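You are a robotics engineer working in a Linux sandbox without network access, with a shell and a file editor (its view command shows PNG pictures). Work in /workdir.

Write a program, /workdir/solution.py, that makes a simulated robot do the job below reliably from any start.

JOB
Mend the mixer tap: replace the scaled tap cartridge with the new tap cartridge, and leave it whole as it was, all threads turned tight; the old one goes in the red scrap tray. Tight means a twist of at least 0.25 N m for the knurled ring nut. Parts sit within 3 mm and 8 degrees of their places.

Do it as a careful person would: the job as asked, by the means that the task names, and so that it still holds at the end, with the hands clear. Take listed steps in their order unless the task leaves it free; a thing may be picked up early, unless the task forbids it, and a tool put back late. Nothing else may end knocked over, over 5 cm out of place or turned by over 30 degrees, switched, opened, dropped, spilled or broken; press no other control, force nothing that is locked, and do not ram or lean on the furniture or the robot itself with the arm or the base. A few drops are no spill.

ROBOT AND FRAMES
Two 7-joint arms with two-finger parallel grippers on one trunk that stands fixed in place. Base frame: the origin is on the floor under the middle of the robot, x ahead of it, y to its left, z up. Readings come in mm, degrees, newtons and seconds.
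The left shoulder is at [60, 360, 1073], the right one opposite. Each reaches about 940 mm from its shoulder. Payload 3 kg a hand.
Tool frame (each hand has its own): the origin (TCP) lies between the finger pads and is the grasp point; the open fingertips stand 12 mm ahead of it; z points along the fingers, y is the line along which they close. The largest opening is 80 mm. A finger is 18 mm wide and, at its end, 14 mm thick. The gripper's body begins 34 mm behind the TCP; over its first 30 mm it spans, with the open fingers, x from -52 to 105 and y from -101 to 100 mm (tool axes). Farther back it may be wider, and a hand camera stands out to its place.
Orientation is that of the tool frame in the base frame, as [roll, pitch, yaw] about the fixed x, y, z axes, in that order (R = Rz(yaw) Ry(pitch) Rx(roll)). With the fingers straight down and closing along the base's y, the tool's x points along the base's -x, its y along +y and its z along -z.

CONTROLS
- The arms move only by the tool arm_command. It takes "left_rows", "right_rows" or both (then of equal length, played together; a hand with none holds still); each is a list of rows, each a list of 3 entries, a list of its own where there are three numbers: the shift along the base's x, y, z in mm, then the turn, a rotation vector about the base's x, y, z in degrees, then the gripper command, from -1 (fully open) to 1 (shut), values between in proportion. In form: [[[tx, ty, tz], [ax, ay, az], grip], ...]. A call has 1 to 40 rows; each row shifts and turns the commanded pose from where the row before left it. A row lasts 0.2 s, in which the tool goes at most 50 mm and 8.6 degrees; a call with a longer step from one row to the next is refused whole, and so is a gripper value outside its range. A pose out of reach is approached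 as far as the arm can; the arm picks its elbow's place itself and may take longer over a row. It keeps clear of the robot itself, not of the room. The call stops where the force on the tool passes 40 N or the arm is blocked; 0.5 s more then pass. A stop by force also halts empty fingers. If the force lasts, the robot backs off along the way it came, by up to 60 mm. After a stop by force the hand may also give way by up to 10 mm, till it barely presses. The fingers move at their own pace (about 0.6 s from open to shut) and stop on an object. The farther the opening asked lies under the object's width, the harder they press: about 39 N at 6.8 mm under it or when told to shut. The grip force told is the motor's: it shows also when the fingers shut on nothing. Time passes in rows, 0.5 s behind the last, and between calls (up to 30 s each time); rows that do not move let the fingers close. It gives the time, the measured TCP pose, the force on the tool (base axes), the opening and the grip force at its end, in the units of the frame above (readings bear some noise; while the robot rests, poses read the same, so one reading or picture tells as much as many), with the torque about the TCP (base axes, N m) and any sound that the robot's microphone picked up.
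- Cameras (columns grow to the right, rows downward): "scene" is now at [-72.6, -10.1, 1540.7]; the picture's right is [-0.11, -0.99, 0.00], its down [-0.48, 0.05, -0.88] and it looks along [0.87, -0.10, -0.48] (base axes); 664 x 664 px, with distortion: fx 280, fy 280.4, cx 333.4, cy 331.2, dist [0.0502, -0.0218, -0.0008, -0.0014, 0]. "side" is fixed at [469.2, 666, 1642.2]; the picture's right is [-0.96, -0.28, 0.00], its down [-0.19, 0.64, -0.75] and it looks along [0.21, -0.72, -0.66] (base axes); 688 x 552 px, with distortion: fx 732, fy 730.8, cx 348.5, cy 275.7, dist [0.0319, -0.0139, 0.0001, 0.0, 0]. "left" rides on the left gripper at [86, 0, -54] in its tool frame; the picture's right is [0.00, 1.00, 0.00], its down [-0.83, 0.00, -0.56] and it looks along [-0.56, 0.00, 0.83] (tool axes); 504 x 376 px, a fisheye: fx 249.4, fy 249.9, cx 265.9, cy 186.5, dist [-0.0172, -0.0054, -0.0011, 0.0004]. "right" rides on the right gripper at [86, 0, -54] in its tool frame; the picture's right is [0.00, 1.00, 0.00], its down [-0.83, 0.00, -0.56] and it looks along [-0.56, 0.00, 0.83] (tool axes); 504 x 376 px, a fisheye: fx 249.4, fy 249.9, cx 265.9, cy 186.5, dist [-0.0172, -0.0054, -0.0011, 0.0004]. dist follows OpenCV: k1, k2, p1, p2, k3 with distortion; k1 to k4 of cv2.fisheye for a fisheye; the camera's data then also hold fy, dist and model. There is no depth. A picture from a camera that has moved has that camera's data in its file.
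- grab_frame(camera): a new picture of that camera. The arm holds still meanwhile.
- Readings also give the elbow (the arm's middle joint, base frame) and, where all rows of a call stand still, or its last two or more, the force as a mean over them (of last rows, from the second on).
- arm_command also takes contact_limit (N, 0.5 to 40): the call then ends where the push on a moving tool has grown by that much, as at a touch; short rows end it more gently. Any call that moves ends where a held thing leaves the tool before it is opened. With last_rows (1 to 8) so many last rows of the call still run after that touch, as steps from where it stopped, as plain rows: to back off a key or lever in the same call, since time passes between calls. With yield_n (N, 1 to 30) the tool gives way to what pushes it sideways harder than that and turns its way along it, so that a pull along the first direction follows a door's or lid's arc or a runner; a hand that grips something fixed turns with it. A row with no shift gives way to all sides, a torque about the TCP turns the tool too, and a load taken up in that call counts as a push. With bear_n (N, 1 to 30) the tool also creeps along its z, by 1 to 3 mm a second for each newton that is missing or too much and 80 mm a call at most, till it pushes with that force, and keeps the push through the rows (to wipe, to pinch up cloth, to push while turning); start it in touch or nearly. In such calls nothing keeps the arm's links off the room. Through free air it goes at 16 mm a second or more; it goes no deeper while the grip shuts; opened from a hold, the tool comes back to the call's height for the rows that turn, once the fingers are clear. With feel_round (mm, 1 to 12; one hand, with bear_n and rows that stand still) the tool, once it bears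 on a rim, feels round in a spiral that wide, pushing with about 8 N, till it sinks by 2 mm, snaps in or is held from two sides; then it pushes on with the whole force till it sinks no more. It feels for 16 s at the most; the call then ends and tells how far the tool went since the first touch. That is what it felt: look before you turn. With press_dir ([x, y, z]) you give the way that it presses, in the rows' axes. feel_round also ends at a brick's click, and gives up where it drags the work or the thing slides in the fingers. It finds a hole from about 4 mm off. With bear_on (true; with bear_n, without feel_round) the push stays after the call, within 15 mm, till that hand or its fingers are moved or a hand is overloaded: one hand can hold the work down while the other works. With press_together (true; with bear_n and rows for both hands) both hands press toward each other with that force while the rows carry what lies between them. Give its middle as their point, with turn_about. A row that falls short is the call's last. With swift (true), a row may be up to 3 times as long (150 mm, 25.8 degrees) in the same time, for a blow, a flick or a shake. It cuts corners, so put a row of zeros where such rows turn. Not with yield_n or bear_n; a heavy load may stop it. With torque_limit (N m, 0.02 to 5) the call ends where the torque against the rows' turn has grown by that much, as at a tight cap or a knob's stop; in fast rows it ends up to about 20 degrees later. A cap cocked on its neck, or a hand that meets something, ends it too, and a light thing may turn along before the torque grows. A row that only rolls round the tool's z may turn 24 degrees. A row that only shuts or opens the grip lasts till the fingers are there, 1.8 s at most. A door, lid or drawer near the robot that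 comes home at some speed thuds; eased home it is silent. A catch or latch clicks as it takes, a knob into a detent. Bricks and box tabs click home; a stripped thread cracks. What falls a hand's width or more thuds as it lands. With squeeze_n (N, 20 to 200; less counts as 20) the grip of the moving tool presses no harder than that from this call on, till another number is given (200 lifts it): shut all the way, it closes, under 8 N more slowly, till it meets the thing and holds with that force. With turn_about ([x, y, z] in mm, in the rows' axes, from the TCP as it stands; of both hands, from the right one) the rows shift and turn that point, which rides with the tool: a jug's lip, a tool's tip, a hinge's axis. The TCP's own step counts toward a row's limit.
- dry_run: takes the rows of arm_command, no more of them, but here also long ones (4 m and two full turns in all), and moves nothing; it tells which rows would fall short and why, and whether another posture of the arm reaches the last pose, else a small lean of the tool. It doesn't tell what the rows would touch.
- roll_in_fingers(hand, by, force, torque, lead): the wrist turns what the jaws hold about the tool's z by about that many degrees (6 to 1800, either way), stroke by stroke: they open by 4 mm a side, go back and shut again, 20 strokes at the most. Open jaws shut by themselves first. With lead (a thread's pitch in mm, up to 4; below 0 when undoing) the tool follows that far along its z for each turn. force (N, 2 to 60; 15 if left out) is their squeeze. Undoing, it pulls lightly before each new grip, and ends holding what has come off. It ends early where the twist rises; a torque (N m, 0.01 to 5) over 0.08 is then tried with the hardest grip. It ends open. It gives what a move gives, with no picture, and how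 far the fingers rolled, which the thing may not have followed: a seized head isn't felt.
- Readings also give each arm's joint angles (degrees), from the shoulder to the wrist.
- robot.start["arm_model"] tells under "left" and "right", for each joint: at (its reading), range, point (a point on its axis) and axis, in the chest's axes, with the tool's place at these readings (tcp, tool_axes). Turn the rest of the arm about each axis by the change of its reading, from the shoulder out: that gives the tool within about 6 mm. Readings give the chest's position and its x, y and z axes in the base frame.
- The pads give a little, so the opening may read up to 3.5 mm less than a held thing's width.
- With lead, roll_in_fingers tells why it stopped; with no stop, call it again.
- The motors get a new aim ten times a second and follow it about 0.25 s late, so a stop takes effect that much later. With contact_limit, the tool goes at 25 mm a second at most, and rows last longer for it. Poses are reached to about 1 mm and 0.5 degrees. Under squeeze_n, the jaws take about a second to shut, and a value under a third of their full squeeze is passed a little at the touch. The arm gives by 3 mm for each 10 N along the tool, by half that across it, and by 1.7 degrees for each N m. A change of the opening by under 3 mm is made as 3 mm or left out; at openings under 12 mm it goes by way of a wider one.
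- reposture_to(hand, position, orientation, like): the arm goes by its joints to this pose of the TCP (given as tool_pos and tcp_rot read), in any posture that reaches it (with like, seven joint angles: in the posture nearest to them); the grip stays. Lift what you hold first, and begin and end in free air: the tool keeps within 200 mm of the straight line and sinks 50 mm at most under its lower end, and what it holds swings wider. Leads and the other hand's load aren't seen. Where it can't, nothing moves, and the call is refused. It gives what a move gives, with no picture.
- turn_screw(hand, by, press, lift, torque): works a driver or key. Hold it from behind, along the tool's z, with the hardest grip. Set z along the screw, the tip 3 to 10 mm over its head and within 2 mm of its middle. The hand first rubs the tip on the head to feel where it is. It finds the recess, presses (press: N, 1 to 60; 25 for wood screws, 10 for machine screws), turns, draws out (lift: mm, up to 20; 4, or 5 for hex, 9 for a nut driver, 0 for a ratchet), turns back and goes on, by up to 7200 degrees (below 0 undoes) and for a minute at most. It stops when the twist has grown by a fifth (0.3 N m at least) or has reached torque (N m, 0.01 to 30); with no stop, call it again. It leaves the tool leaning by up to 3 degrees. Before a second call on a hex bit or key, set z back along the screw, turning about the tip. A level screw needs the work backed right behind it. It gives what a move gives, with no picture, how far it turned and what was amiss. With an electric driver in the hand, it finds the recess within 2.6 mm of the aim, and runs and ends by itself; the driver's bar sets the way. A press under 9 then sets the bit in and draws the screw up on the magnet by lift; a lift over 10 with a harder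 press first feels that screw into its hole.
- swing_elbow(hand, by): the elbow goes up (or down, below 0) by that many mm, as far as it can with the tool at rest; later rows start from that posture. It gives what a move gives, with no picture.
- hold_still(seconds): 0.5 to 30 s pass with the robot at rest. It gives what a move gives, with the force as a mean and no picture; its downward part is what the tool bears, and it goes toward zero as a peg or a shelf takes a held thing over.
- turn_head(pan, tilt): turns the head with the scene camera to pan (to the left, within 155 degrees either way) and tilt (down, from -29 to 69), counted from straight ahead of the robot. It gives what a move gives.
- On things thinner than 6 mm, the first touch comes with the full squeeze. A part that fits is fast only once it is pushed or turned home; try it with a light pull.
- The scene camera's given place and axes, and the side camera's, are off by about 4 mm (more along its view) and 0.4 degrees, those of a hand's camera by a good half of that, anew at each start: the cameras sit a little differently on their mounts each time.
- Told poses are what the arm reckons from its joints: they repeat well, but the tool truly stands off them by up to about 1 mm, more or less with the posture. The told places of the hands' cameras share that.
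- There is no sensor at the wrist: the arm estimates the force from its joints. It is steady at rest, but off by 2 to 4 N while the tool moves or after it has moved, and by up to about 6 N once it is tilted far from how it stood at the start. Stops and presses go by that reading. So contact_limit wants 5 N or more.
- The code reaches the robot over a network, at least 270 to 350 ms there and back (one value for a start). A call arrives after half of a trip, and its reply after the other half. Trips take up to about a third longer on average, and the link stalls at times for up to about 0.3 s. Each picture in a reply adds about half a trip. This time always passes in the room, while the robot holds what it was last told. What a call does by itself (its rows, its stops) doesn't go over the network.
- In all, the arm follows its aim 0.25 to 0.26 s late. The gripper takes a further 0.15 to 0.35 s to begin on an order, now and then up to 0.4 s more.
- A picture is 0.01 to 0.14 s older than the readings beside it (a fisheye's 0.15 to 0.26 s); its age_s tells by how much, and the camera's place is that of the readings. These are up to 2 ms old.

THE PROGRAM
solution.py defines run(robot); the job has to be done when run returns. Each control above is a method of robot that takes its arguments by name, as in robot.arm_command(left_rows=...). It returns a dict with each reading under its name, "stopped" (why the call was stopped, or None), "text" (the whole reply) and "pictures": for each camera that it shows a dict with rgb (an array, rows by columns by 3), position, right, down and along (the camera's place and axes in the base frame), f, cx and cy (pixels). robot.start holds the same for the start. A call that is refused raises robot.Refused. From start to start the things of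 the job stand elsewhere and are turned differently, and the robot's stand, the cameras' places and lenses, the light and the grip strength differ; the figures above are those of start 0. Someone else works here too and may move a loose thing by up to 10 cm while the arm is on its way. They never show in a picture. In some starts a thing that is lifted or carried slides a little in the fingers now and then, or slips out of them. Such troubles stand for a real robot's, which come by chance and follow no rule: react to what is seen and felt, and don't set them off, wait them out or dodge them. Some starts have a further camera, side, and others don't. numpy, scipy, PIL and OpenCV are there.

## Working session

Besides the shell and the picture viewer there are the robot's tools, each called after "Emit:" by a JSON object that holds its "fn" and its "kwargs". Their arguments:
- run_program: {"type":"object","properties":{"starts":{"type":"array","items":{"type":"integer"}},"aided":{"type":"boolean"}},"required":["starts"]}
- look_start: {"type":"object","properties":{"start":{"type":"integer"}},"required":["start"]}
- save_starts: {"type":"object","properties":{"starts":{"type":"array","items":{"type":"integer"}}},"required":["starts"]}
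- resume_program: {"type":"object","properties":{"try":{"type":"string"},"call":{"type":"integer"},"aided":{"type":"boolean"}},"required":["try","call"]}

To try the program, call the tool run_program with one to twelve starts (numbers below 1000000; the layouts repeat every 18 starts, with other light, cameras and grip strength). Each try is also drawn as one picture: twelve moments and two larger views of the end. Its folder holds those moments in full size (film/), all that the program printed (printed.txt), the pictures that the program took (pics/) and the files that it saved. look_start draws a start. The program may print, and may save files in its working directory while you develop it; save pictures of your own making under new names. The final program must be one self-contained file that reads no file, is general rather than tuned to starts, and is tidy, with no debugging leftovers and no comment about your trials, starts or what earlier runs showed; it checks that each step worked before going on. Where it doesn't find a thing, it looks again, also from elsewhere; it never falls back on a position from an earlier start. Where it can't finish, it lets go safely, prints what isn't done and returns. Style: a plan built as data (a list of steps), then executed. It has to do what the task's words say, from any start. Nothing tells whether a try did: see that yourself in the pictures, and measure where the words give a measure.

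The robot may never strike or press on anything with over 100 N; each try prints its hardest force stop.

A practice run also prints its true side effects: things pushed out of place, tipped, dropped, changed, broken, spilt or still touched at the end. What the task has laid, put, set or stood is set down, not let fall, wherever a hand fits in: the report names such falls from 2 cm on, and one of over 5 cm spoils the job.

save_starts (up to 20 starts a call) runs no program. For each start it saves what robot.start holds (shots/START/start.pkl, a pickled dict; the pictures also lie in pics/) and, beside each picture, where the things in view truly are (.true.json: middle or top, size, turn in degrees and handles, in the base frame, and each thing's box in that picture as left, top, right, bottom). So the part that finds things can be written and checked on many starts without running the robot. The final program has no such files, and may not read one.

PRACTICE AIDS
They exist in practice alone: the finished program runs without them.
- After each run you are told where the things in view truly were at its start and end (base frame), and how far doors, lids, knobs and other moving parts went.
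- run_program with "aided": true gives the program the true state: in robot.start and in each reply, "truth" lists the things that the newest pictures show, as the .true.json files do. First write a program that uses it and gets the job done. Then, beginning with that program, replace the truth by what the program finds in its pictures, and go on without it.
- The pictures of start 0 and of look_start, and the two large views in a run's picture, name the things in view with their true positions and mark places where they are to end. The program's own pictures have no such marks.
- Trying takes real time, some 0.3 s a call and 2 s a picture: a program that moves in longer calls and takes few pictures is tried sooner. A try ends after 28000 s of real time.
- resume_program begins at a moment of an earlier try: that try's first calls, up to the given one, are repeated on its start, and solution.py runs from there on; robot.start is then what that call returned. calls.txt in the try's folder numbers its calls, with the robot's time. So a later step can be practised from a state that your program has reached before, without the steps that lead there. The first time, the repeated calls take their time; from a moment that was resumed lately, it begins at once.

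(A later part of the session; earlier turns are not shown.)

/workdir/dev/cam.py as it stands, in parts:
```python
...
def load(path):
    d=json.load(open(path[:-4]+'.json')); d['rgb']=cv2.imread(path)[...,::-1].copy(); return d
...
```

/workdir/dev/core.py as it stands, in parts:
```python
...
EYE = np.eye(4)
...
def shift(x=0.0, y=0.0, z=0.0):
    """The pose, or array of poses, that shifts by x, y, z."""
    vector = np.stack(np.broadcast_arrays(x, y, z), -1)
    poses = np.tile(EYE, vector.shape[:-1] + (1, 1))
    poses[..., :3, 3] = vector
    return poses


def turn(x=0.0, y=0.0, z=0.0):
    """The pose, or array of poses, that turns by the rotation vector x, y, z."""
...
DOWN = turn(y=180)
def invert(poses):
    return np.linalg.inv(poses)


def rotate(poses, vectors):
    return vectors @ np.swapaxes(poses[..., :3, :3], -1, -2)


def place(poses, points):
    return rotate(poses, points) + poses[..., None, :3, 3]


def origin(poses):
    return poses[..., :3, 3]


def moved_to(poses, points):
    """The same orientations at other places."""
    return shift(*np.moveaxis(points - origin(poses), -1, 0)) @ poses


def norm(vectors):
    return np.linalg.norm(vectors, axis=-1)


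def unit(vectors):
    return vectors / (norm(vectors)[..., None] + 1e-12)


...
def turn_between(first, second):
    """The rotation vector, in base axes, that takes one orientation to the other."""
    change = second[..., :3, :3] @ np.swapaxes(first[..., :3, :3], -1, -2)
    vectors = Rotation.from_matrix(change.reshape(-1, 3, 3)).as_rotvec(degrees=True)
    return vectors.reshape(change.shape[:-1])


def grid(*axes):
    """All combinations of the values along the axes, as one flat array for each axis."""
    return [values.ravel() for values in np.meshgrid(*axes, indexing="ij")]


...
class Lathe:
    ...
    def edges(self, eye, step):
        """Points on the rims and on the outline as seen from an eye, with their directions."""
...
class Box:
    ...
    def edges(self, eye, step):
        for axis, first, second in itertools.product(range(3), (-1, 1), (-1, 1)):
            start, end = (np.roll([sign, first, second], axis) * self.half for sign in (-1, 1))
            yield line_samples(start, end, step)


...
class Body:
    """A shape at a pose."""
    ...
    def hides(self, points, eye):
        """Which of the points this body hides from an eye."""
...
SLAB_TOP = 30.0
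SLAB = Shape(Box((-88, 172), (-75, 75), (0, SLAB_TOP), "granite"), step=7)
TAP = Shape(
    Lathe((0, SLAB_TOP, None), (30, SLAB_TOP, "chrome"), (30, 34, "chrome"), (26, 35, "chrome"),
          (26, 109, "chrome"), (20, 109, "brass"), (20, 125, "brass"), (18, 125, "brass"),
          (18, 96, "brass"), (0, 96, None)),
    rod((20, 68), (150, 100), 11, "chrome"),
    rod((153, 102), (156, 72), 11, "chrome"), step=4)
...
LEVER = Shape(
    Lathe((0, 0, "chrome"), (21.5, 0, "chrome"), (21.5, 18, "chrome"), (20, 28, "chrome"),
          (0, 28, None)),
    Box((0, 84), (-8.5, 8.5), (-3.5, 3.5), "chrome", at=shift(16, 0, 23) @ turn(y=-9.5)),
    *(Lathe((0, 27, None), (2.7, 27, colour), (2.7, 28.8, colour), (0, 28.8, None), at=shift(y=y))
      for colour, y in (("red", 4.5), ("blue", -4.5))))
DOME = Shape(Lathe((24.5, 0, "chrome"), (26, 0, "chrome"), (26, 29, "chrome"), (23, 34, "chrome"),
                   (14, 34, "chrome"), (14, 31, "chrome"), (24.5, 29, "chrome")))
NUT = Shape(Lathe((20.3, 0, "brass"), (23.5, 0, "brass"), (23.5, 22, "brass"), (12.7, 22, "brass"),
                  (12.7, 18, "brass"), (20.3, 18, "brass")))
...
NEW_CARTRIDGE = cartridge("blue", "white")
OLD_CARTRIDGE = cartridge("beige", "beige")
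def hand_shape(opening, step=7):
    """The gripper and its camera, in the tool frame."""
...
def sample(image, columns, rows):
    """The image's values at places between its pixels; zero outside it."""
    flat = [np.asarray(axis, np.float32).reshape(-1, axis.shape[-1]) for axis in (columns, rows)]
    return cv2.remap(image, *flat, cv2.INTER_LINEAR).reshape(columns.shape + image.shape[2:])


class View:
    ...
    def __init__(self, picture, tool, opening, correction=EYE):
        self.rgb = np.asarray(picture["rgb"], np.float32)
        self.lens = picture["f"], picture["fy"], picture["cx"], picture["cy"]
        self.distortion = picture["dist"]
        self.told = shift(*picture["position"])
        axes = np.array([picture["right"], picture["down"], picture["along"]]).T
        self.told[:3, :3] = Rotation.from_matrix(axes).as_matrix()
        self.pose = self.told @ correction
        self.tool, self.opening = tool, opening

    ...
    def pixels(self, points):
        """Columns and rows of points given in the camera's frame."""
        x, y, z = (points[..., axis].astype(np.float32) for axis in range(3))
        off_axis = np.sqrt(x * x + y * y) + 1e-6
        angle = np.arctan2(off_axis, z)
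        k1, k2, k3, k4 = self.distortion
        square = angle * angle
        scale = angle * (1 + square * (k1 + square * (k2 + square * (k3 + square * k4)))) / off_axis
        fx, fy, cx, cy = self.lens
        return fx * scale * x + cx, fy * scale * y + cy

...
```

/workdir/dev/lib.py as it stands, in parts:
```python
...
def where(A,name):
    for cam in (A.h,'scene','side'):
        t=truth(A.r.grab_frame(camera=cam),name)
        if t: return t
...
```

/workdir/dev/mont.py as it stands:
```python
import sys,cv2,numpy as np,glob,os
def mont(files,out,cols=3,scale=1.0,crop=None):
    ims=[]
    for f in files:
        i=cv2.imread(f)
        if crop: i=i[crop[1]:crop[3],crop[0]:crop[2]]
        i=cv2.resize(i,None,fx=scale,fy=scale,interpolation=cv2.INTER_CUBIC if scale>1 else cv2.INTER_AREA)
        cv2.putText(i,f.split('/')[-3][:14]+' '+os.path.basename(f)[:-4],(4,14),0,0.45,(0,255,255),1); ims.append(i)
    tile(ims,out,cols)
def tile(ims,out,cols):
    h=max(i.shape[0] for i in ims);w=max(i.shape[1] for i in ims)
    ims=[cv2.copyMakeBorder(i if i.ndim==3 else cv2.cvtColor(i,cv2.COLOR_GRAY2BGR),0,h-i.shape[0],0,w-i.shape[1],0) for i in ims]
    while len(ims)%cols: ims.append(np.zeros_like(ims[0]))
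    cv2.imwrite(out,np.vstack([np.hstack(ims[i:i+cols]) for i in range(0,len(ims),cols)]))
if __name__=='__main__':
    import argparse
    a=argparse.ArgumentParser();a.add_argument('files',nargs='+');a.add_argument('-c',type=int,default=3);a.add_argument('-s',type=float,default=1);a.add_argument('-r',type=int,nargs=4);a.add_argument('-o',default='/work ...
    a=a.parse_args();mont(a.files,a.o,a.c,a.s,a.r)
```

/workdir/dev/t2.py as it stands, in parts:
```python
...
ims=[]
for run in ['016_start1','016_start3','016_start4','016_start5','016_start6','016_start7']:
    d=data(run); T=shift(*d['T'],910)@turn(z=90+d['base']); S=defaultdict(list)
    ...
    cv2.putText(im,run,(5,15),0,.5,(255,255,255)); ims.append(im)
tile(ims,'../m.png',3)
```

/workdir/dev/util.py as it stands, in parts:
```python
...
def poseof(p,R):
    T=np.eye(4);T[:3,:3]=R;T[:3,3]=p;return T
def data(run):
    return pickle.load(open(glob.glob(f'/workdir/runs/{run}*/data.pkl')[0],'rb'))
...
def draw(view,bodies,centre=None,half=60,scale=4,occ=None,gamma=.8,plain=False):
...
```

View /workdir/m.png

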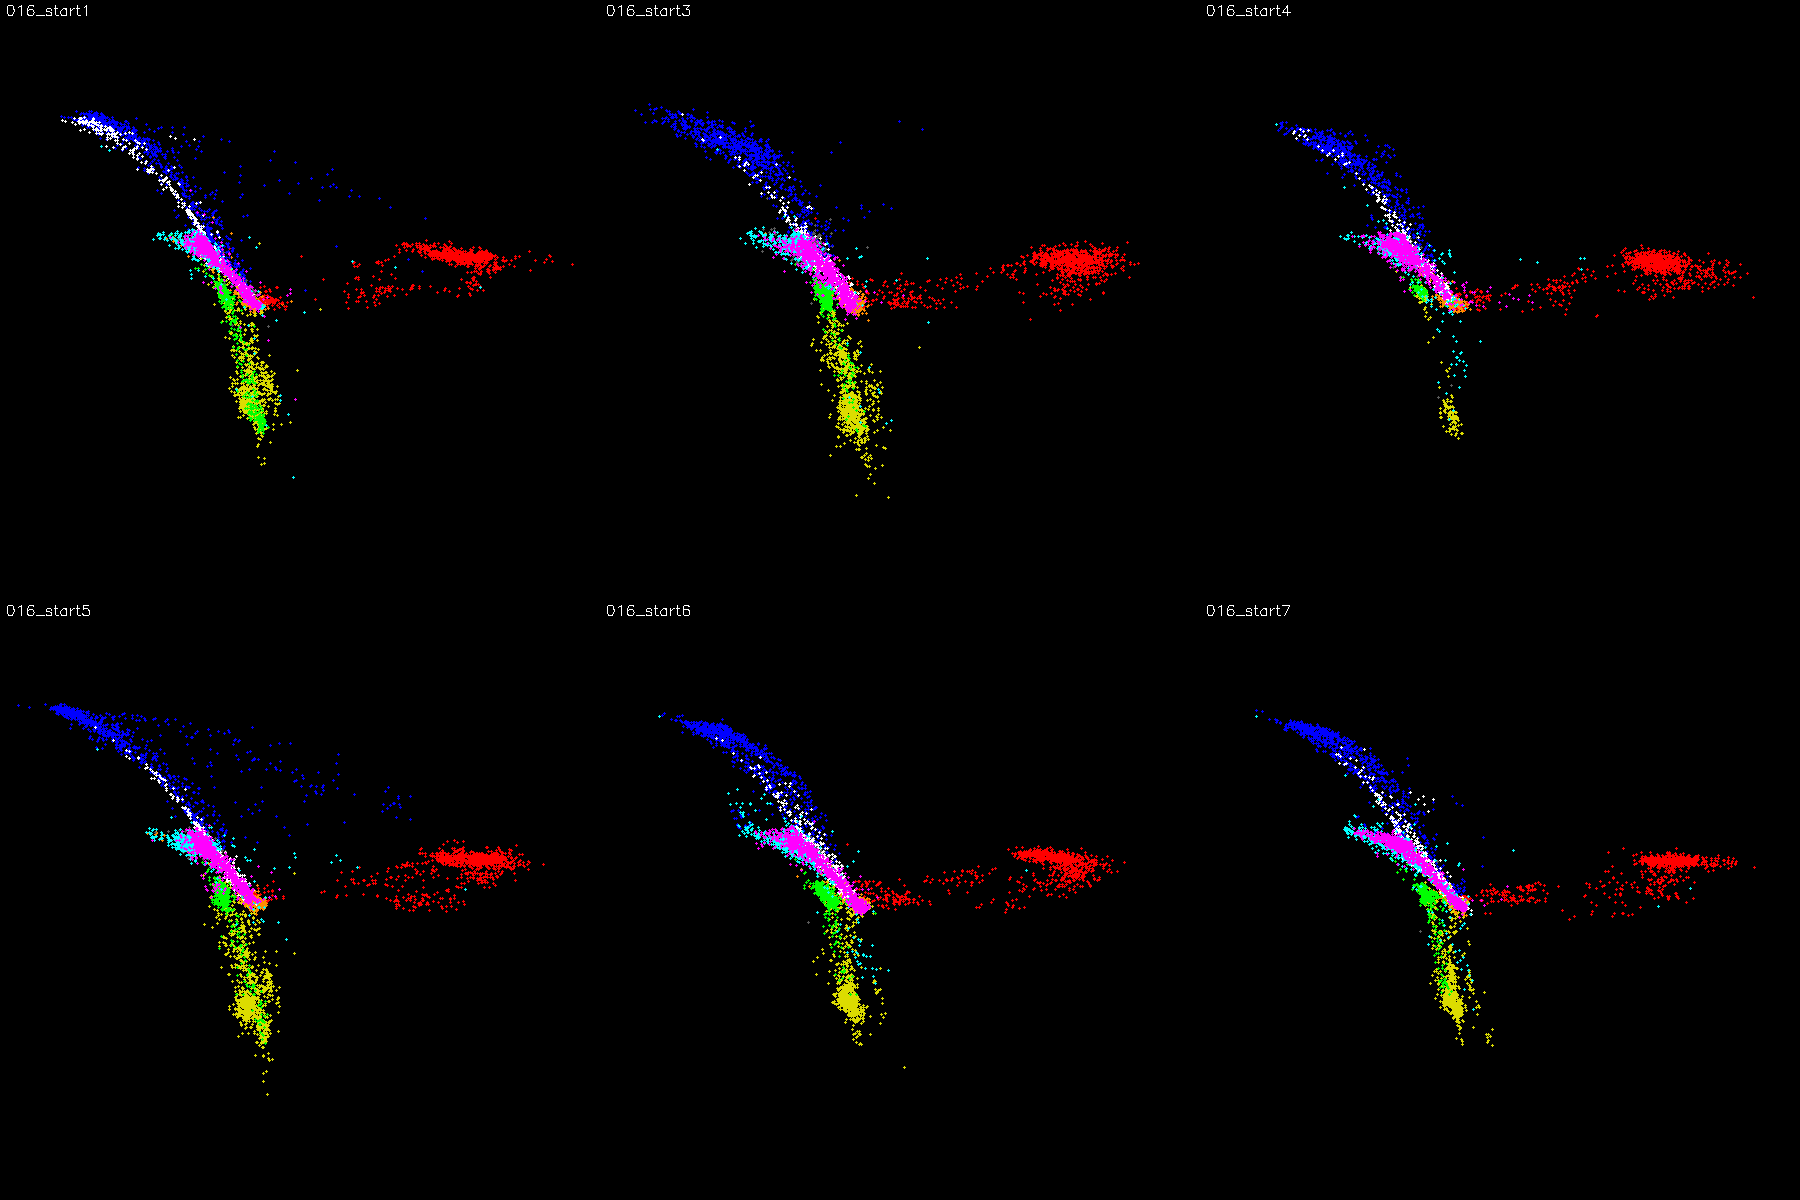

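```bash
cd /workdir/dev/src; cat > 20_vision.py <<'E'

# ---------------------------------------------------------------------------------------------
# Pictures, and fitting shapes to them
# ---------------------------------------------------------------------------------------------

# Colours as blobs (log red/green, log blue/green, spread), counted from the worktop's wood.
GREY = (-0.17, 0.24)
COLOURS = {
    "wood": [(0.0, 0.0, 0.04), (-0.035, 0.06, 0.028)],
    "grey": [(*GREY, 0.05), (-0.12, 0.17, 0.035), (-0.30, 0.27, 0.07)],
    "red": [(0.9, 0.17, 0.17), (0.55, 0.15, 0.12)],
    "blue": [(-0.55, 0.77, 0.16), (-0.33, 0.56, 0.09)],
    "brass": [(0.0, -0.48, 0.13), (-0.03, -0.25, 0.06)],
    "beige": [(-0.115, 0.03, 0.035), (-0.14, 0.12, 0.03)],
}
# "sky" is chrome that mirrors what is above it; "chrome" may mirror the worktop as well.
MATERIALS = ["sky", "chrome", "granite", "paper", "white", "red", "blue", "brass", "beige"]
EDGE_LAYER = len(MATERIALS)
DOUBT = 0.05


def blur(image, sigma):
    return cv2.GaussianBlur(image, (0, 0), sigma)


def ramp(values, low, high):
    return np.clip((values - low) / (high - low), 0, 1)


def sample(image, columns, rows):
    """The image's values at places between its pixels; zero outside it."""
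    flat = [np.asarray(axis, np.float32).reshape(-1, axis.shape[-1]) for axis in (columns, rows)]
    return cv2.remap(image, *flat, cv2.INTER_LINEAR).reshape(columns.shape + image.shape[2:])


def whiten(image, sigma):
    """The image's detail at one scale, with even contrast."""
    detail = blur(image, sigma) - blur(image, 3 * sigma)
    return detail / np.sqrt(blur(detail ** 2, 5 * sigma) + 0.03 ** 2)


class View:
    """A hand camera's picture, with the camera's pose and the hand that shows in it."""

    def __init__(self, picture, hand, correction=EYE):
        self.rgb = np.asarray(picture["rgb"], np.float32)
        self.lens = picture["f"], picture["fy"], picture["cx"], picture["cy"]
        self.distortion = picture["dist"]
        self.told = shift(*picture["position"])
        axes = np.array([picture["right"], picture["down"], picture["along"]]).T
        self.told[:3, :3] = Rotation.from_matrix(axes).as_matrix()
        self.pose = self.told @ correction
        self.hand = hand
        self.lit = cv2.erode(np.uint8(blur(self.rgb.max(-1), 1.5) > 9), np.ones((5, 5), np.uint8)) > 0
        self.light = np.log(self.rgb.mean(-1) + 8)

    @property
    def eye(self):
        return origin(self.pose)

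    def bend(self, angle):
        """How far from the middle of the picture the fisheye puts a ray."""
        k1, k2, k3, k4 = self.distortion
        square = angle * angle
        return angle * (1 + square * (k1 + square * (k2 + square * (k3 + square * k4))))

    def pixels(self, points):
        """Columns and rows of points given in the camera's frame."""
        x, y, z = (points[..., axis].astype(np.float32) for axis in range(3))
        off_axis = np.sqrt(x * x + y * y) + 1e-6
        scale = self.bend(np.minimum(np.arctan2(off_axis, z), 1.6)) / off_axis
        fx, fy, cx, cy = self.lens
        return fx * scale * x + cx, fy * scale * y + cy

    def project(self, points):
        into = invert(self.pose)
        return self.pixels(rotate(into, points) + origin(into))

    def ground(self, height):
        """Where each pixel's ray meets a level plane."""
        fx, fy, cx, cy = self.lens
        rows, columns = np.indices(self.light.shape)
        x, y = (columns - cx) / fx, (rows - cy) / fy
        radius = np.hypot(x, y) + 1e-9
        angles = np.linspace(0, 1.6, 200)
        angle = np.interp(radius, self.bend(angles), angles)
        scale = np.sin(angle) / radius
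        rays = rotate(self.pose, np.stack([x * scale, y * scale, np.cos(angle)], -1))
        return self.eye + rays * ((height - self.eye[2]) / np.minimum(rays[..., 2:], -1e-3))

    def likeness(self):
        """How much each pixel looks like each material, from 0 to 1."""
        logs = np.log(blur(self.rgb, 0.8) + 8)
        chroma = logs[..., [0, 2]] - logs[..., [1]]
        counts = np.histogram2d(*chroma[self.lit].T, 200, [(-1, 1)] * 2)[0]
        counts = blur(counts, 2)
        both = counts * np.roll(counts, np.round(np.multiply(GREY, -100)).astype(int), (0, 1)) ** 0.5
        wood = (np.array(np.unravel_index(both.argmax(), both.shape)) + 0.5) / 100 - 1
        is_wood = self.lit & (norm(chroma - wood) < 0.06)
        chroma -= np.median(chroma[is_wood], axis=0)
        brightness = logs[..., 1] - np.median(logs[..., 1][is_wood])
        noise = (1.2 * np.exp(-logs[..., 1])) ** 2
        like = {name: np.max([np.exp(-((chroma[..., 0] - red) ** 2 + (chroma[..., 1] - blue) ** 2)
                                     / (2 * (spread ** 2 + noise))) for red, blue, spread in blobs], 0)
                for name, blobs in COLOURS.items()}
        glare = ramp(self.rgb.max(-1), 240, 252)
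        grey = np.maximum(like["grey"], glare)
        speckle = blur(np.abs(self.light - blur(self.light, 2.0)), 3.0)
        like.update(
            hand=grey, sky=np.maximum(grey, 0.1), chrome=np.maximum(grey, like["wood"]),
            granite=grey * ramp(speckle, 0.02, 0.06), paper=grey * ramp(brightness, -0.9, -0.2),
            white=grey * ramp(brightness, -1.2, -0.5), beige=np.maximum(like["beige"], 0.3 * grey))
        return like

    def edge_layers(self):
        """The strength of edges, times the cosine and the sine of twice their normal's angle."""
        logs = np.log(blur(self.rgb, 0.7) + 12)
        mean = logs.mean(-1, keepdims=True)
        channels = np.dstack([mean, 2 * (logs - mean)])
        gx, gy = (cv2.Sobel(channels, cv2.CV_32F, dx, 1 - dx, scale=1 / 8) for dx in (1, 0))
        xx, yy, xy = (gx * gx).sum(-1), (gy * gy).sum(-1), (gx * gy).sum(-1)
        scale = self.lit / np.sqrt((xx + yy + 1e-9) * (blur(xx + yy, 3.5) + 0.018 ** 2))
        return [(xx - yy) * scale, 2 * xy * scale]

    def footprints(self, body, slack):
        """Yields each material of a body with the pixels that it may cover."""
        points = place(body.pose, body.shape.points)
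        sizes = self.lens[0] * (0.72 * body.shape.step + slack) / norm(points - self.eye) + 1
        discs = np.stack([*self.project(points), sizes], -1).round().astype(int)
        for material in set(body.shape.materials):
            mask = np.zeros(self.light.shape, np.uint8)
            for column, row, size in discs[body.shape.materials == material].tolist():
                cv2.circle(mask, (column, row), size, 1, -1)
            yield material, mask


class Evidence:
    """For each pixel of a view, how much better each material explains it than what is known."""

    def __init__(self, view, known=(), beyond=False, granite=None, slack=1.5):
        self.view, self.occluders = view, [view.hand, *known]
        like = view.likeness()
        usual = dict(like, granite=like["grey"] * (1 if granite is None else granite), paper=1, hand=1)
        explained = np.maximum(like["wood"], beyond | ~view.lit)
        for body in self.occluders:
            for material, mask in view.footprints(body, slack):
                explained = np.maximum(explained, mask * usual[material])
        layers = [np.log((like[name] + DOUBT) / (explained + DOUBT)) * view.lit for name in MATERIALS]
        self.layers = np.float32(layers + view.edge_layers())
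        self.blurred = {}

    def lookup(self, layer, columns, rows, sigma):
        """The values of the layers, blurred by sigma pixels."""
        sigma = round(2 ** (round(2 * np.log2(max(sigma, 0.4))) / 2), 2)
        if sigma not in self.blurred:
            layers = np.stack([blur(image, sigma) for image in self.layers])
            layers[EDGE_LAYER:] *= np.hypot(1, sigma / 1.5) ** 0.7
            layers[:, [0, -1]] = 0
            self.blurred[sigma] = layers.reshape(-1, layers.shape[-1])
        height = self.layers.shape[1]
        return sample(self.blurred[sigma], columns, np.clip(rows, 0, height - 1) + height * layer)


class Template:
    """The patches and edges of a body that a view should show, to score poses close to the body's."""

    def __init__(self, body, evidence, thinning=1, occluders=None):
        self.evidence, view, shape = evidence, evidence.view, body.shape
        eye = place(invert(body.pose), view.eye)[0]
        facing = (shape.areas * unit(eye - shape.points)).sum(-1)
        patches = np.flatnonzero(facing > 0)[::thinning]
        points, pieces = (column[::thinning] for column in shape.edges(eye))
        world = place(body.pose, np.concatenate([shape.points[patches], points]))
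        seen = np.ones(len(world), bool)
        for other in [body, *(evidence.occluders if occluders is None else occluders)]:
            seen[seen] = ~other.hides(world[seen], view.eye)
        patches, in_sight = patches[seen[:len(patches)]], seen[len(patches):]
        points, pieces = points[in_sight], pieces[in_sight]

        normals, rays = unit(shape.areas[patches]), unit(eye - shape.points[patches])
        mirrored = rotate(body.pose, 2 * (normals * rays).sum(-1, keepdims=True) * normals - rays)
        materials = shape.materials[patches]
        materials = np.where((materials == "chrome") & (mirrored[:, 2] > 0.1), "sky", materials)
        areas = facing[patches] * thinning / 100

        ends = [np.array(view.project(place(body.pose, points + side * pieces))) for side in (-0.5, 0.5)]
        twice = 2 * np.arctan2(*(ends[1] - ends[0])[::-1])
        lengths = norm(np.cross(pieces, unit(eye - points))) * thinning / 10

        self.points = np.concatenate([shape.points[patches], points, points])
        self.layer = np.float32([MATERIALS.index(name) for name in materials]
                                + [EDGE_LAYER] * len(points) + [EDGE_LAYER + 1] * len(points))
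        self.weights = np.concatenate([areas, -lengths * np.cos(twice), -lengths * np.sin(twice)])
        self.toll = 0.2 * lengths.sum()
        self.ideal = 2 * areas[materials != "chrome"].sum() + 0.8 * lengths.sum()
        self.pixels_per_mm = view.lens[0] / norm(eye - shape.middle)

    def score(self, poses, sigma, camera=None):
        """How well each pose matches, with the picture blurred by sigma mm."""
        if not len(self.points):
            return np.zeros(len(poses))
        view = self.evidence.view
        points = place(invert(view.pose if camera is None else camera) @ poses, self.points)
        values = self.evidence.lookup(self.layer, *view.pixels(points), sigma * self.pixels_per_mm)
        return values @ self.weights - self.toll


def maximise(score, spread, rounds=10, count=120):
    """The parameters near zero that score best, by sampling with a shrinking spread."""
    random = np.random.default_rng(0)
    spread = np.asarray(spread, float)
    free = spread > 0
    mean, covariance = np.zeros(free.sum()), np.diag(spread[free] ** 2)
    weights = np.log(count // 6 + 1) - np.log(np.arange(1, count // 6 + 1))
    weights /= weights.sum()
    trials = np.zeros((count, len(spread)))
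    for _ in range(rounds):
        steps = random.standard_normal((count, len(mean))) @ np.linalg.cholesky(covariance).T
        steps[0] = 0
        trials[:, free] = mean + steps
        best = steps[np.argsort(-score(trials))[:len(weights)]]
        mean = mean + weights @ best
        covariance = 0.3 * covariance + 0.7 * (best.T * weights) @ best
    trials[0, free] = mean
    return trials[0]


@dataclass
class Fit:
    """A body as found in pictures; the quality is its score as a share of a clear sighting's."""
    body: Body
    score: float
    quality: float


def rate(body, evidences, sigma=0.6):
    templates = [Template(body, evidence) for evidence in evidences]
    score = sum(template.score(body.pose[None], sigma)[0] for template in templates)
    return Fit(body, score, score / (sum(template.ideal for template in templates) + 5))


def refine(body, evidences, spread, sigmas=(1.5, 0.6), axes=EYE, stiffness=0.0):
    """Fits a body's pose.

    The spread tells how far it may be off: three shifts and three turns along the axes, and its
    spin about its own axis. The stiffness is the price of using all of that.
    """
    spread = np.asarray(spread, float)
    pivot = moved_to(axes, body.middle)

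    def poses(steps):
        change = pivot @ shift(*steps.T[:3]) @ turn(*steps.T[3:6]) @ invert(pivot)
        return change @ body.pose @ turn(z=steps.T[6])

    def score(trials):
        steps = found + trials
        price = stiffness * ((steps / (spread + 1e-9)) ** 2).sum(-1)
        return sum(template.score(poses(steps), sigma) for template in templates) - price

    found = np.zeros(7)
    for stage, sigma in enumerate(sigmas):
        thinning = 1 if sigma < 0.4 * body.shape.step else 3
        templates = [Template(Body(body.shape, poses(found)), evidence, thinning) for evidence in evidences]
        found = found + maximise(score, spread * 0.4 ** stage, rounds=4 + np.count_nonzero(spread))
    return rate(Body(body.shape, poses(found)), evidences, sigmas[-1])

E
cd ..; cat src/*.py > core.py; cat >> util.py <<'E'
_H={}
def hshape(w):
    w=round(w)
    if w not in _H: _H[w]=hand_shape(w)
    return _H[w]
def viewof(e,corr=EYE): return View(e['pic'],Body(hshape(e['w']),poseof(e['p'],e['R'])),corr)
def tr(e,n): return next((t for t in e['truth'] if t['name']==n),None)
def heat(a,lim=3):
    a=np.clip(a/lim,-1,1); return np.uint8(np.dstack([np.maximum(-a,0)*.6,np.maximum(a,0),np.maximum(a,0)])*255)
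RUNS=['016_start1','016_start3','016_start4','016_start5','016_start6','016_start7']
E
cat > t3.py <<'E'
from util import *
ims=[]
for run,tag,mat in (('016_start1','part tap lever','sky'),('016_start7','part tap dome','sky'),('016_start4','stage scaled tap cartridge','beige'),('016_start6','over','granite'),('016_start5','over','paper')):
    d=data(run); e=[e for e in d['log'] if e['tag']==tag][0]; v=viewof(e); t=time.time(); E=Evidence(v); print(time.time()-t)
    L=E.layers; ang=np.arctan2(L[-1],L[-2]); mag=np.hypot(L[-1],L[-2])
    hsv=np.uint8(np.dstack([(ang+np.pi)/2/np.pi*179,0*mag+200,np.clip(mag/2,0,1)*255]))
    ims+=[draw(v,[],scale=1,plain=True),heat(L[MATERIALS.index(mat)]),cv2.cvtColor(hsv,cv2.COLOR_HSV2BGR)]
tile(ims,'../m.png',3)
E
python3 t3.py
```

```text
0.05810356140136719
0.05430722236633301
0.049761056900024414
0.05289292335510254
0.04832172393798828
```

View /workdir/m.png

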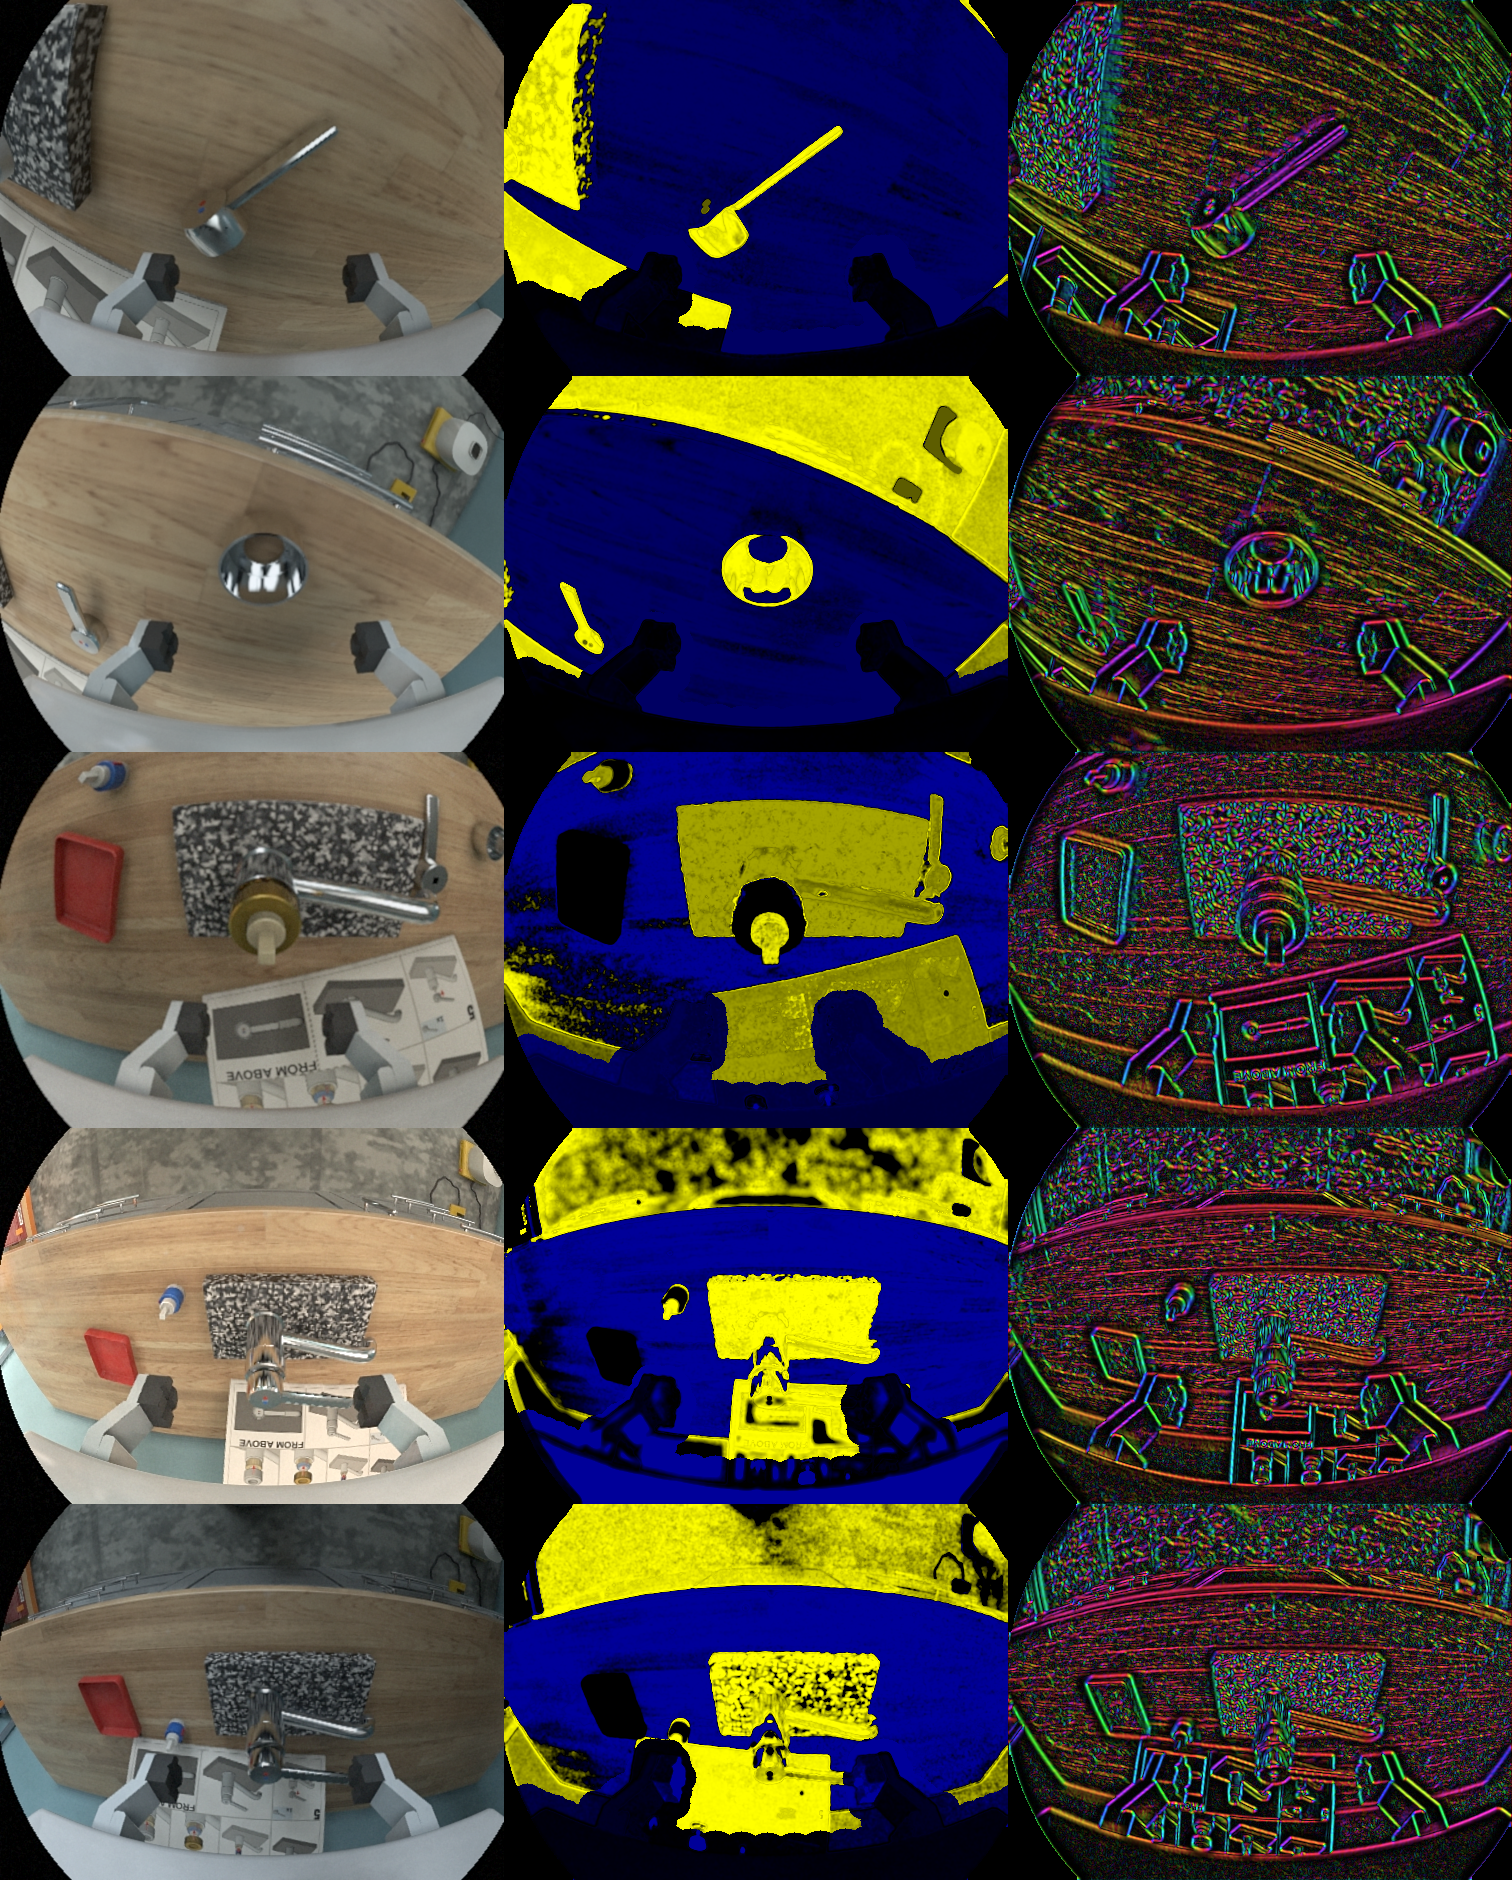

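```bash
cd /workdir/dev; python3 - <<'E'
import re
s=open('src/20_vision.py').read()
s=s.replace("0.018 ** 2","0.035 ** 2")
s=s.replace('''        glare = ramp(self.rgb.max(-1), 240, 252)
        grey = np.maximum(like["grey"], glare)
        speckle = blur(np.abs(self.light - blur(self.light, 2.0)), 3.0)
        like.update(
            hand=grey, sky=np.maximum(grey, 0.1), chrome=np.maximum(grey, like["wood"]),
            granite=grey * ramp(speckle, 0.02, 0.06), paper=grey * ramp(brightness, -0.9, -0.2),
''','''        clipped, glare = ramp(self.rgb[..., 0], 244, 253), ramp(self.rgb.min(-1), 215, 235)
        wood, grey = np.maximum(like["wood"], clipped - glare), np.maximum(like["grey"], glare)
        speckle = blur(np.minimum(np.abs(self.light - blur(self.light, 2.5)), 0.15), 3.0)
        like.update(
            wood=wood, grey=grey, sky=np.maximum(grey, 0.1), chrome=np.maximum(grey, wood),
            granite=grey * ramp(speckle, 0.035, 0.07) * ramp(blur(brightness, 4), 0.2, -0.1),
            paper=grey * ramp(blur(brightness, 2), -0.7, -0.1),
''')
s+='''
def calibrate(evidences, bodies, height_spread):
    """Fits the camera's mounting error and the tap's pose to several views of the tap.

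    Outlines pin the tap down, and the slab's speckle has to lie alike in all the views.
    Returns the camera's correction and the tap's pose.
    """
    spread = np.array([2.5, 2.5, 2.5, 0.25, 0.25, 0.25, 5, 5, height_spread, 1.5])
    views, tap = [evidence.view for evidence in evidences], bodies[0].pose
    mounts = [invert(tap) @ body.pose for body in bodies]
    x, y = grid(np.arange(-80, 165, 3.5), np.arange(-68, 70, 3.5))
    specks = np.stack([x, y, 0 * x + SLAB_TOP], -1)

    def unpack(steps):
        return (shift(*steps.T[:3]) @ turn(*steps.T[3:6]), tap @ shift(*steps.T[6:9]) @ turn(z=steps.T[9]))

    def score(trials):
        steps = found + trials
        corrections, taps = unpack(steps)
        cameras = [view.told @ corrections for view in views]
        outlines = sum(template.score(taps @ mount, sigma, camera)
                       for camera, row in zip(cameras, templates) for template, mount in zip(row, mounts))
        looks = [sample(speckle, *view.pixels(place(invert(camera) @ taps, specks))) * seen
                 for view, camera, speckle, seen in zip(views, cameras, speckles, in_sight)]
        agreement = sum((one * other).sum(-1) for one, other in itertools.combinations(looks, 2))
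        return outlines + agreement / 12 - 3 * ((steps / (spread + 1e-9)) ** 2).sum(-1)

    found = np.zeros(len(spread))
    for stage, sigma in enumerate((3.0, 1.5, 0.7)):
        correction, pose = unpack(found)
        placed = [Body(body.shape, pose @ mount) for body, mount in zip(bodies, mounts)]
        for view in views:
            view.pose = view.told @ correction
        templates = [[Template(body, evidence, 2, [evidence.view.hand, *placed]) for body in placed]
                     for evidence in evidences]
        speckles = [whiten(view.light, sigma * row[0].pixels_per_mm) for view, row in zip(views, templates)]
        in_sight = [~np.any([body.hides(place(pose, specks), view.eye) for body in [view.hand, *placed]], 0)
                    for view in views]
        found = found + maximise(score, spread * 0.6 * 0.4 ** stage, rounds=16, count=100)
    correction, pose = unpack(found)
    for view in views:
        view.pose = view.told @ correction
    return correction, pose

'''
open('src/20_vision.py','w').write(s)
E
cat src/*.py > core.py; cat > t4.py <<'E'
from util import *
np.set_printoptions(precision=2,suppress=True,linewidth=150)
out={}
for run in RUNS:
    d=data(run); T=shift(*d['T'],910)@turn(z=90+d['base'])
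    for k,(dx,hs) in enumerate(((3,0),(-3,0),(3,4))):
        T0=T@shift(dx,-dx)@turn(z=dx/3)
        ev=[Evidence(viewof(e)) for e in d['log'] if e['tag']=='tap']
        B=[Body(SLAB,T0),Body(TAP,T0),Body(DOME,T0@shift(z=109)),Body(LEVER,T0@shift(z=147))]
        t=time.time(); c,P=calibrate(ev,B,hs); D=invert(T)@P
        print(run,'cam',c[:3,3],turn_between(EYE,c),'tap',D[:3,3],turn_between(EYE,D)[2:],round(time.time()-t,1))
        if k==0: out[run]=(c,P)
    e=d['log'][1]; print('   told',(invert(poseof(e['p'],e['R']))@viewof(e).told)[:3,3])
pickle.dump(out,open('calib.pkl','wb'))
E
python3 t4.py
```

```text
016_start1 cam [ 2.6  -3.11 -6.52] [0.24 0.24 0.11] tap [-0.69 -0.03  0.  ] [0.05] 2.5
016_start1 cam [ 2.63 -3.02 -6.51] [0.26 0.23 0.15] tap [-0.74  0.03  0.  ] [-0.06] 2.3
016_start1 cam [ 2.61 -4.83 -4.59] [0.24 0.24 0.12] tap [-0.54 -0.   -3.32] [0.09] 2.2
   told [ 84.7    0.32 -54.25]
016_start3 cam [-0.34 -1.15 -1.24] [0.13 0.16 0.06] tap [-0.13 -0.21  0.  ] [0.22] 2.2
016_start3 cam [-0.3  -1.27 -1.21] [0.11 0.14 0.1 ] tap [-0.17 -0.11  0.  ] [0.05] 2.3
016_start3 cam [-0.29 -1.26 -1.17] [0.16 0.14 0.13] tap [ 0.26 -0.21 -0.68] [0.17] 2.4
   told [ 85.16   0.   -54.05]
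016_start4 cam [-0.1   0.85 -0.98] [-0.07  0.05  0.02] tap [-0.82  0.47  0.  ] [0.02] 2.4
016_start4 cam [-0.07  0.83 -0.8 ] [-0.07  0.04  0.03] tap [-0.79  0.53  0.  ] [-0.12] 2.4
016_start4 cam [-0.14  0.39 -0.26] [-0.05  0.07 -0.01] tap [-0.85  0.44 -1.04] [0.14] 2.2
   told [ 86.12   0.68 -54.65]
016_start5 cam [ 0.03 -1.47 -3.71] [0.08 0.2  0.02] tap [-2.18 -0.11  0.  ] [0.35] 2.2
016_start5 cam [ 0.16 -1.46 -3.7 ] [0.08 0.15 0.08] tap [-2.26 -0.03  0.  ] [0.17] 2.3
016_start5 cam [ 0.13 -2.26 -2.42] [0.1  0.16 0.08] tap [-2.21 -0.1  -1.66] [0.28] 2.1
   told [ 85.03   0.25 -54.5 ]
016_start6 cam [0.13 1.37 0.47] [-0.1   0.18 -0.  ] tap [0.31 0.54 0.  ] [0.06] 2.3
016_start6 cam [0.17 1.31 0.48] [-0.11  0.15  0.09] tap [0.25 0.64 0.  ] [-0.09] 2.1
016_start6 cam [0.23 1.26 0.55] [-0.11  0.14  0.06] tap [ 0.31  0.52 -0.11] [-0.] 2.2
   told [ 85.97   0.82 -55.35]
016_start7 cam [ 0.57  1.86 -1.69] [0.04 0.08 0.  ] tap [-0.69  0.64  0.  ] [0.06] 2.4
016_start7 cam [ 0.55  1.81 -1.45] [0.03 0.07 0.05] tap [-0.97  0.74  0.  ] [-0.09] 2.3
016_start7 cam [ 0.51  0.7  -0.32] [ 0.   0.1 -0. ] tap [-0.69  0.67 -1.91] [0.06] 2.2
   told [ 84.74   0.01 -55.  ]
```

```bash
cd /workdir/dev; cat > t5.py <<'E'
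from util import *
np.set_printoptions(precision=2,suppress=True,linewidth=150)
C=pickle.load(open('calib.pkl','rb')); ims=[]
SE={'tap lever':(LEVER,147),'tap dome':(DOME,109),'knurled ring nut':(NUT,113.5),'scaled tap cartridge':(OLD_CARTRIDGE,96),'new tap cartridge':(NEW_CARTRIDGE,0)}
for run in RUNS:
    d=data(run); c,T=C[run]
    for e in d['log']:
        k,_,n=e['tag'].partition(' ')
        if k not in('held','seated') or n=='scaled tap cartridge': continue
        if k=='held' and n=='knurled ring nut': continue
        sh,z=SE[n]; v=viewof(e,c); tool=v.hand.pose
        s={'tap lever':19,'tap dome':25,'knurled ring nut':21,'new tap cartridge':50.5}[n]
        P=tool@DOWN@shift(z=-s)@turn(z=180 if n=='tap lever' else 90)
        if n=='new tap cartridge': P=shift(*P[:3,3])@turn(z=tr(e,n)['yaw']+180)
        known=[Body(SLAB,T),Body(TAP,T)]
        E=Evidence(v,known); t=time.time()
        f=refine(Body(sh,P),[E],[2,1,2,2,3,0,3 if n in('tap lever','new tap cartridge') else 0],axes=tool,stiffness=.5)
        D=invert(P)@f.body.pose
        print(run,e['tag'],'d',(invert(tool)@f.body.pose)[:3,3]-[0,0,s],turn_between(EYE,D),'q %.2f s %.0f t %.2f'%(f.quality,f.score,time.time()-t), 'w',e['w'])
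        if run in('016_start3','016_start7'): ims.append(draw(v,[f.body],f.body.middle,85,2.8,occ=[f.body,v.hand]))
tile(ims,'../m.png',4)
E
python3 t5.py
```

```text
Traceback (most recent call last):
  File "/workdir/dev/t5.py", line 16, in <module>
    E=Evidence(v,known); t=time.time()
  File "/workdir/dev/core.py", line 478, in __init__
    explained = np.maximum(explained, mask * usual[material])
                                             ~~~~~^^^^^^^^^^
KeyError: None
```

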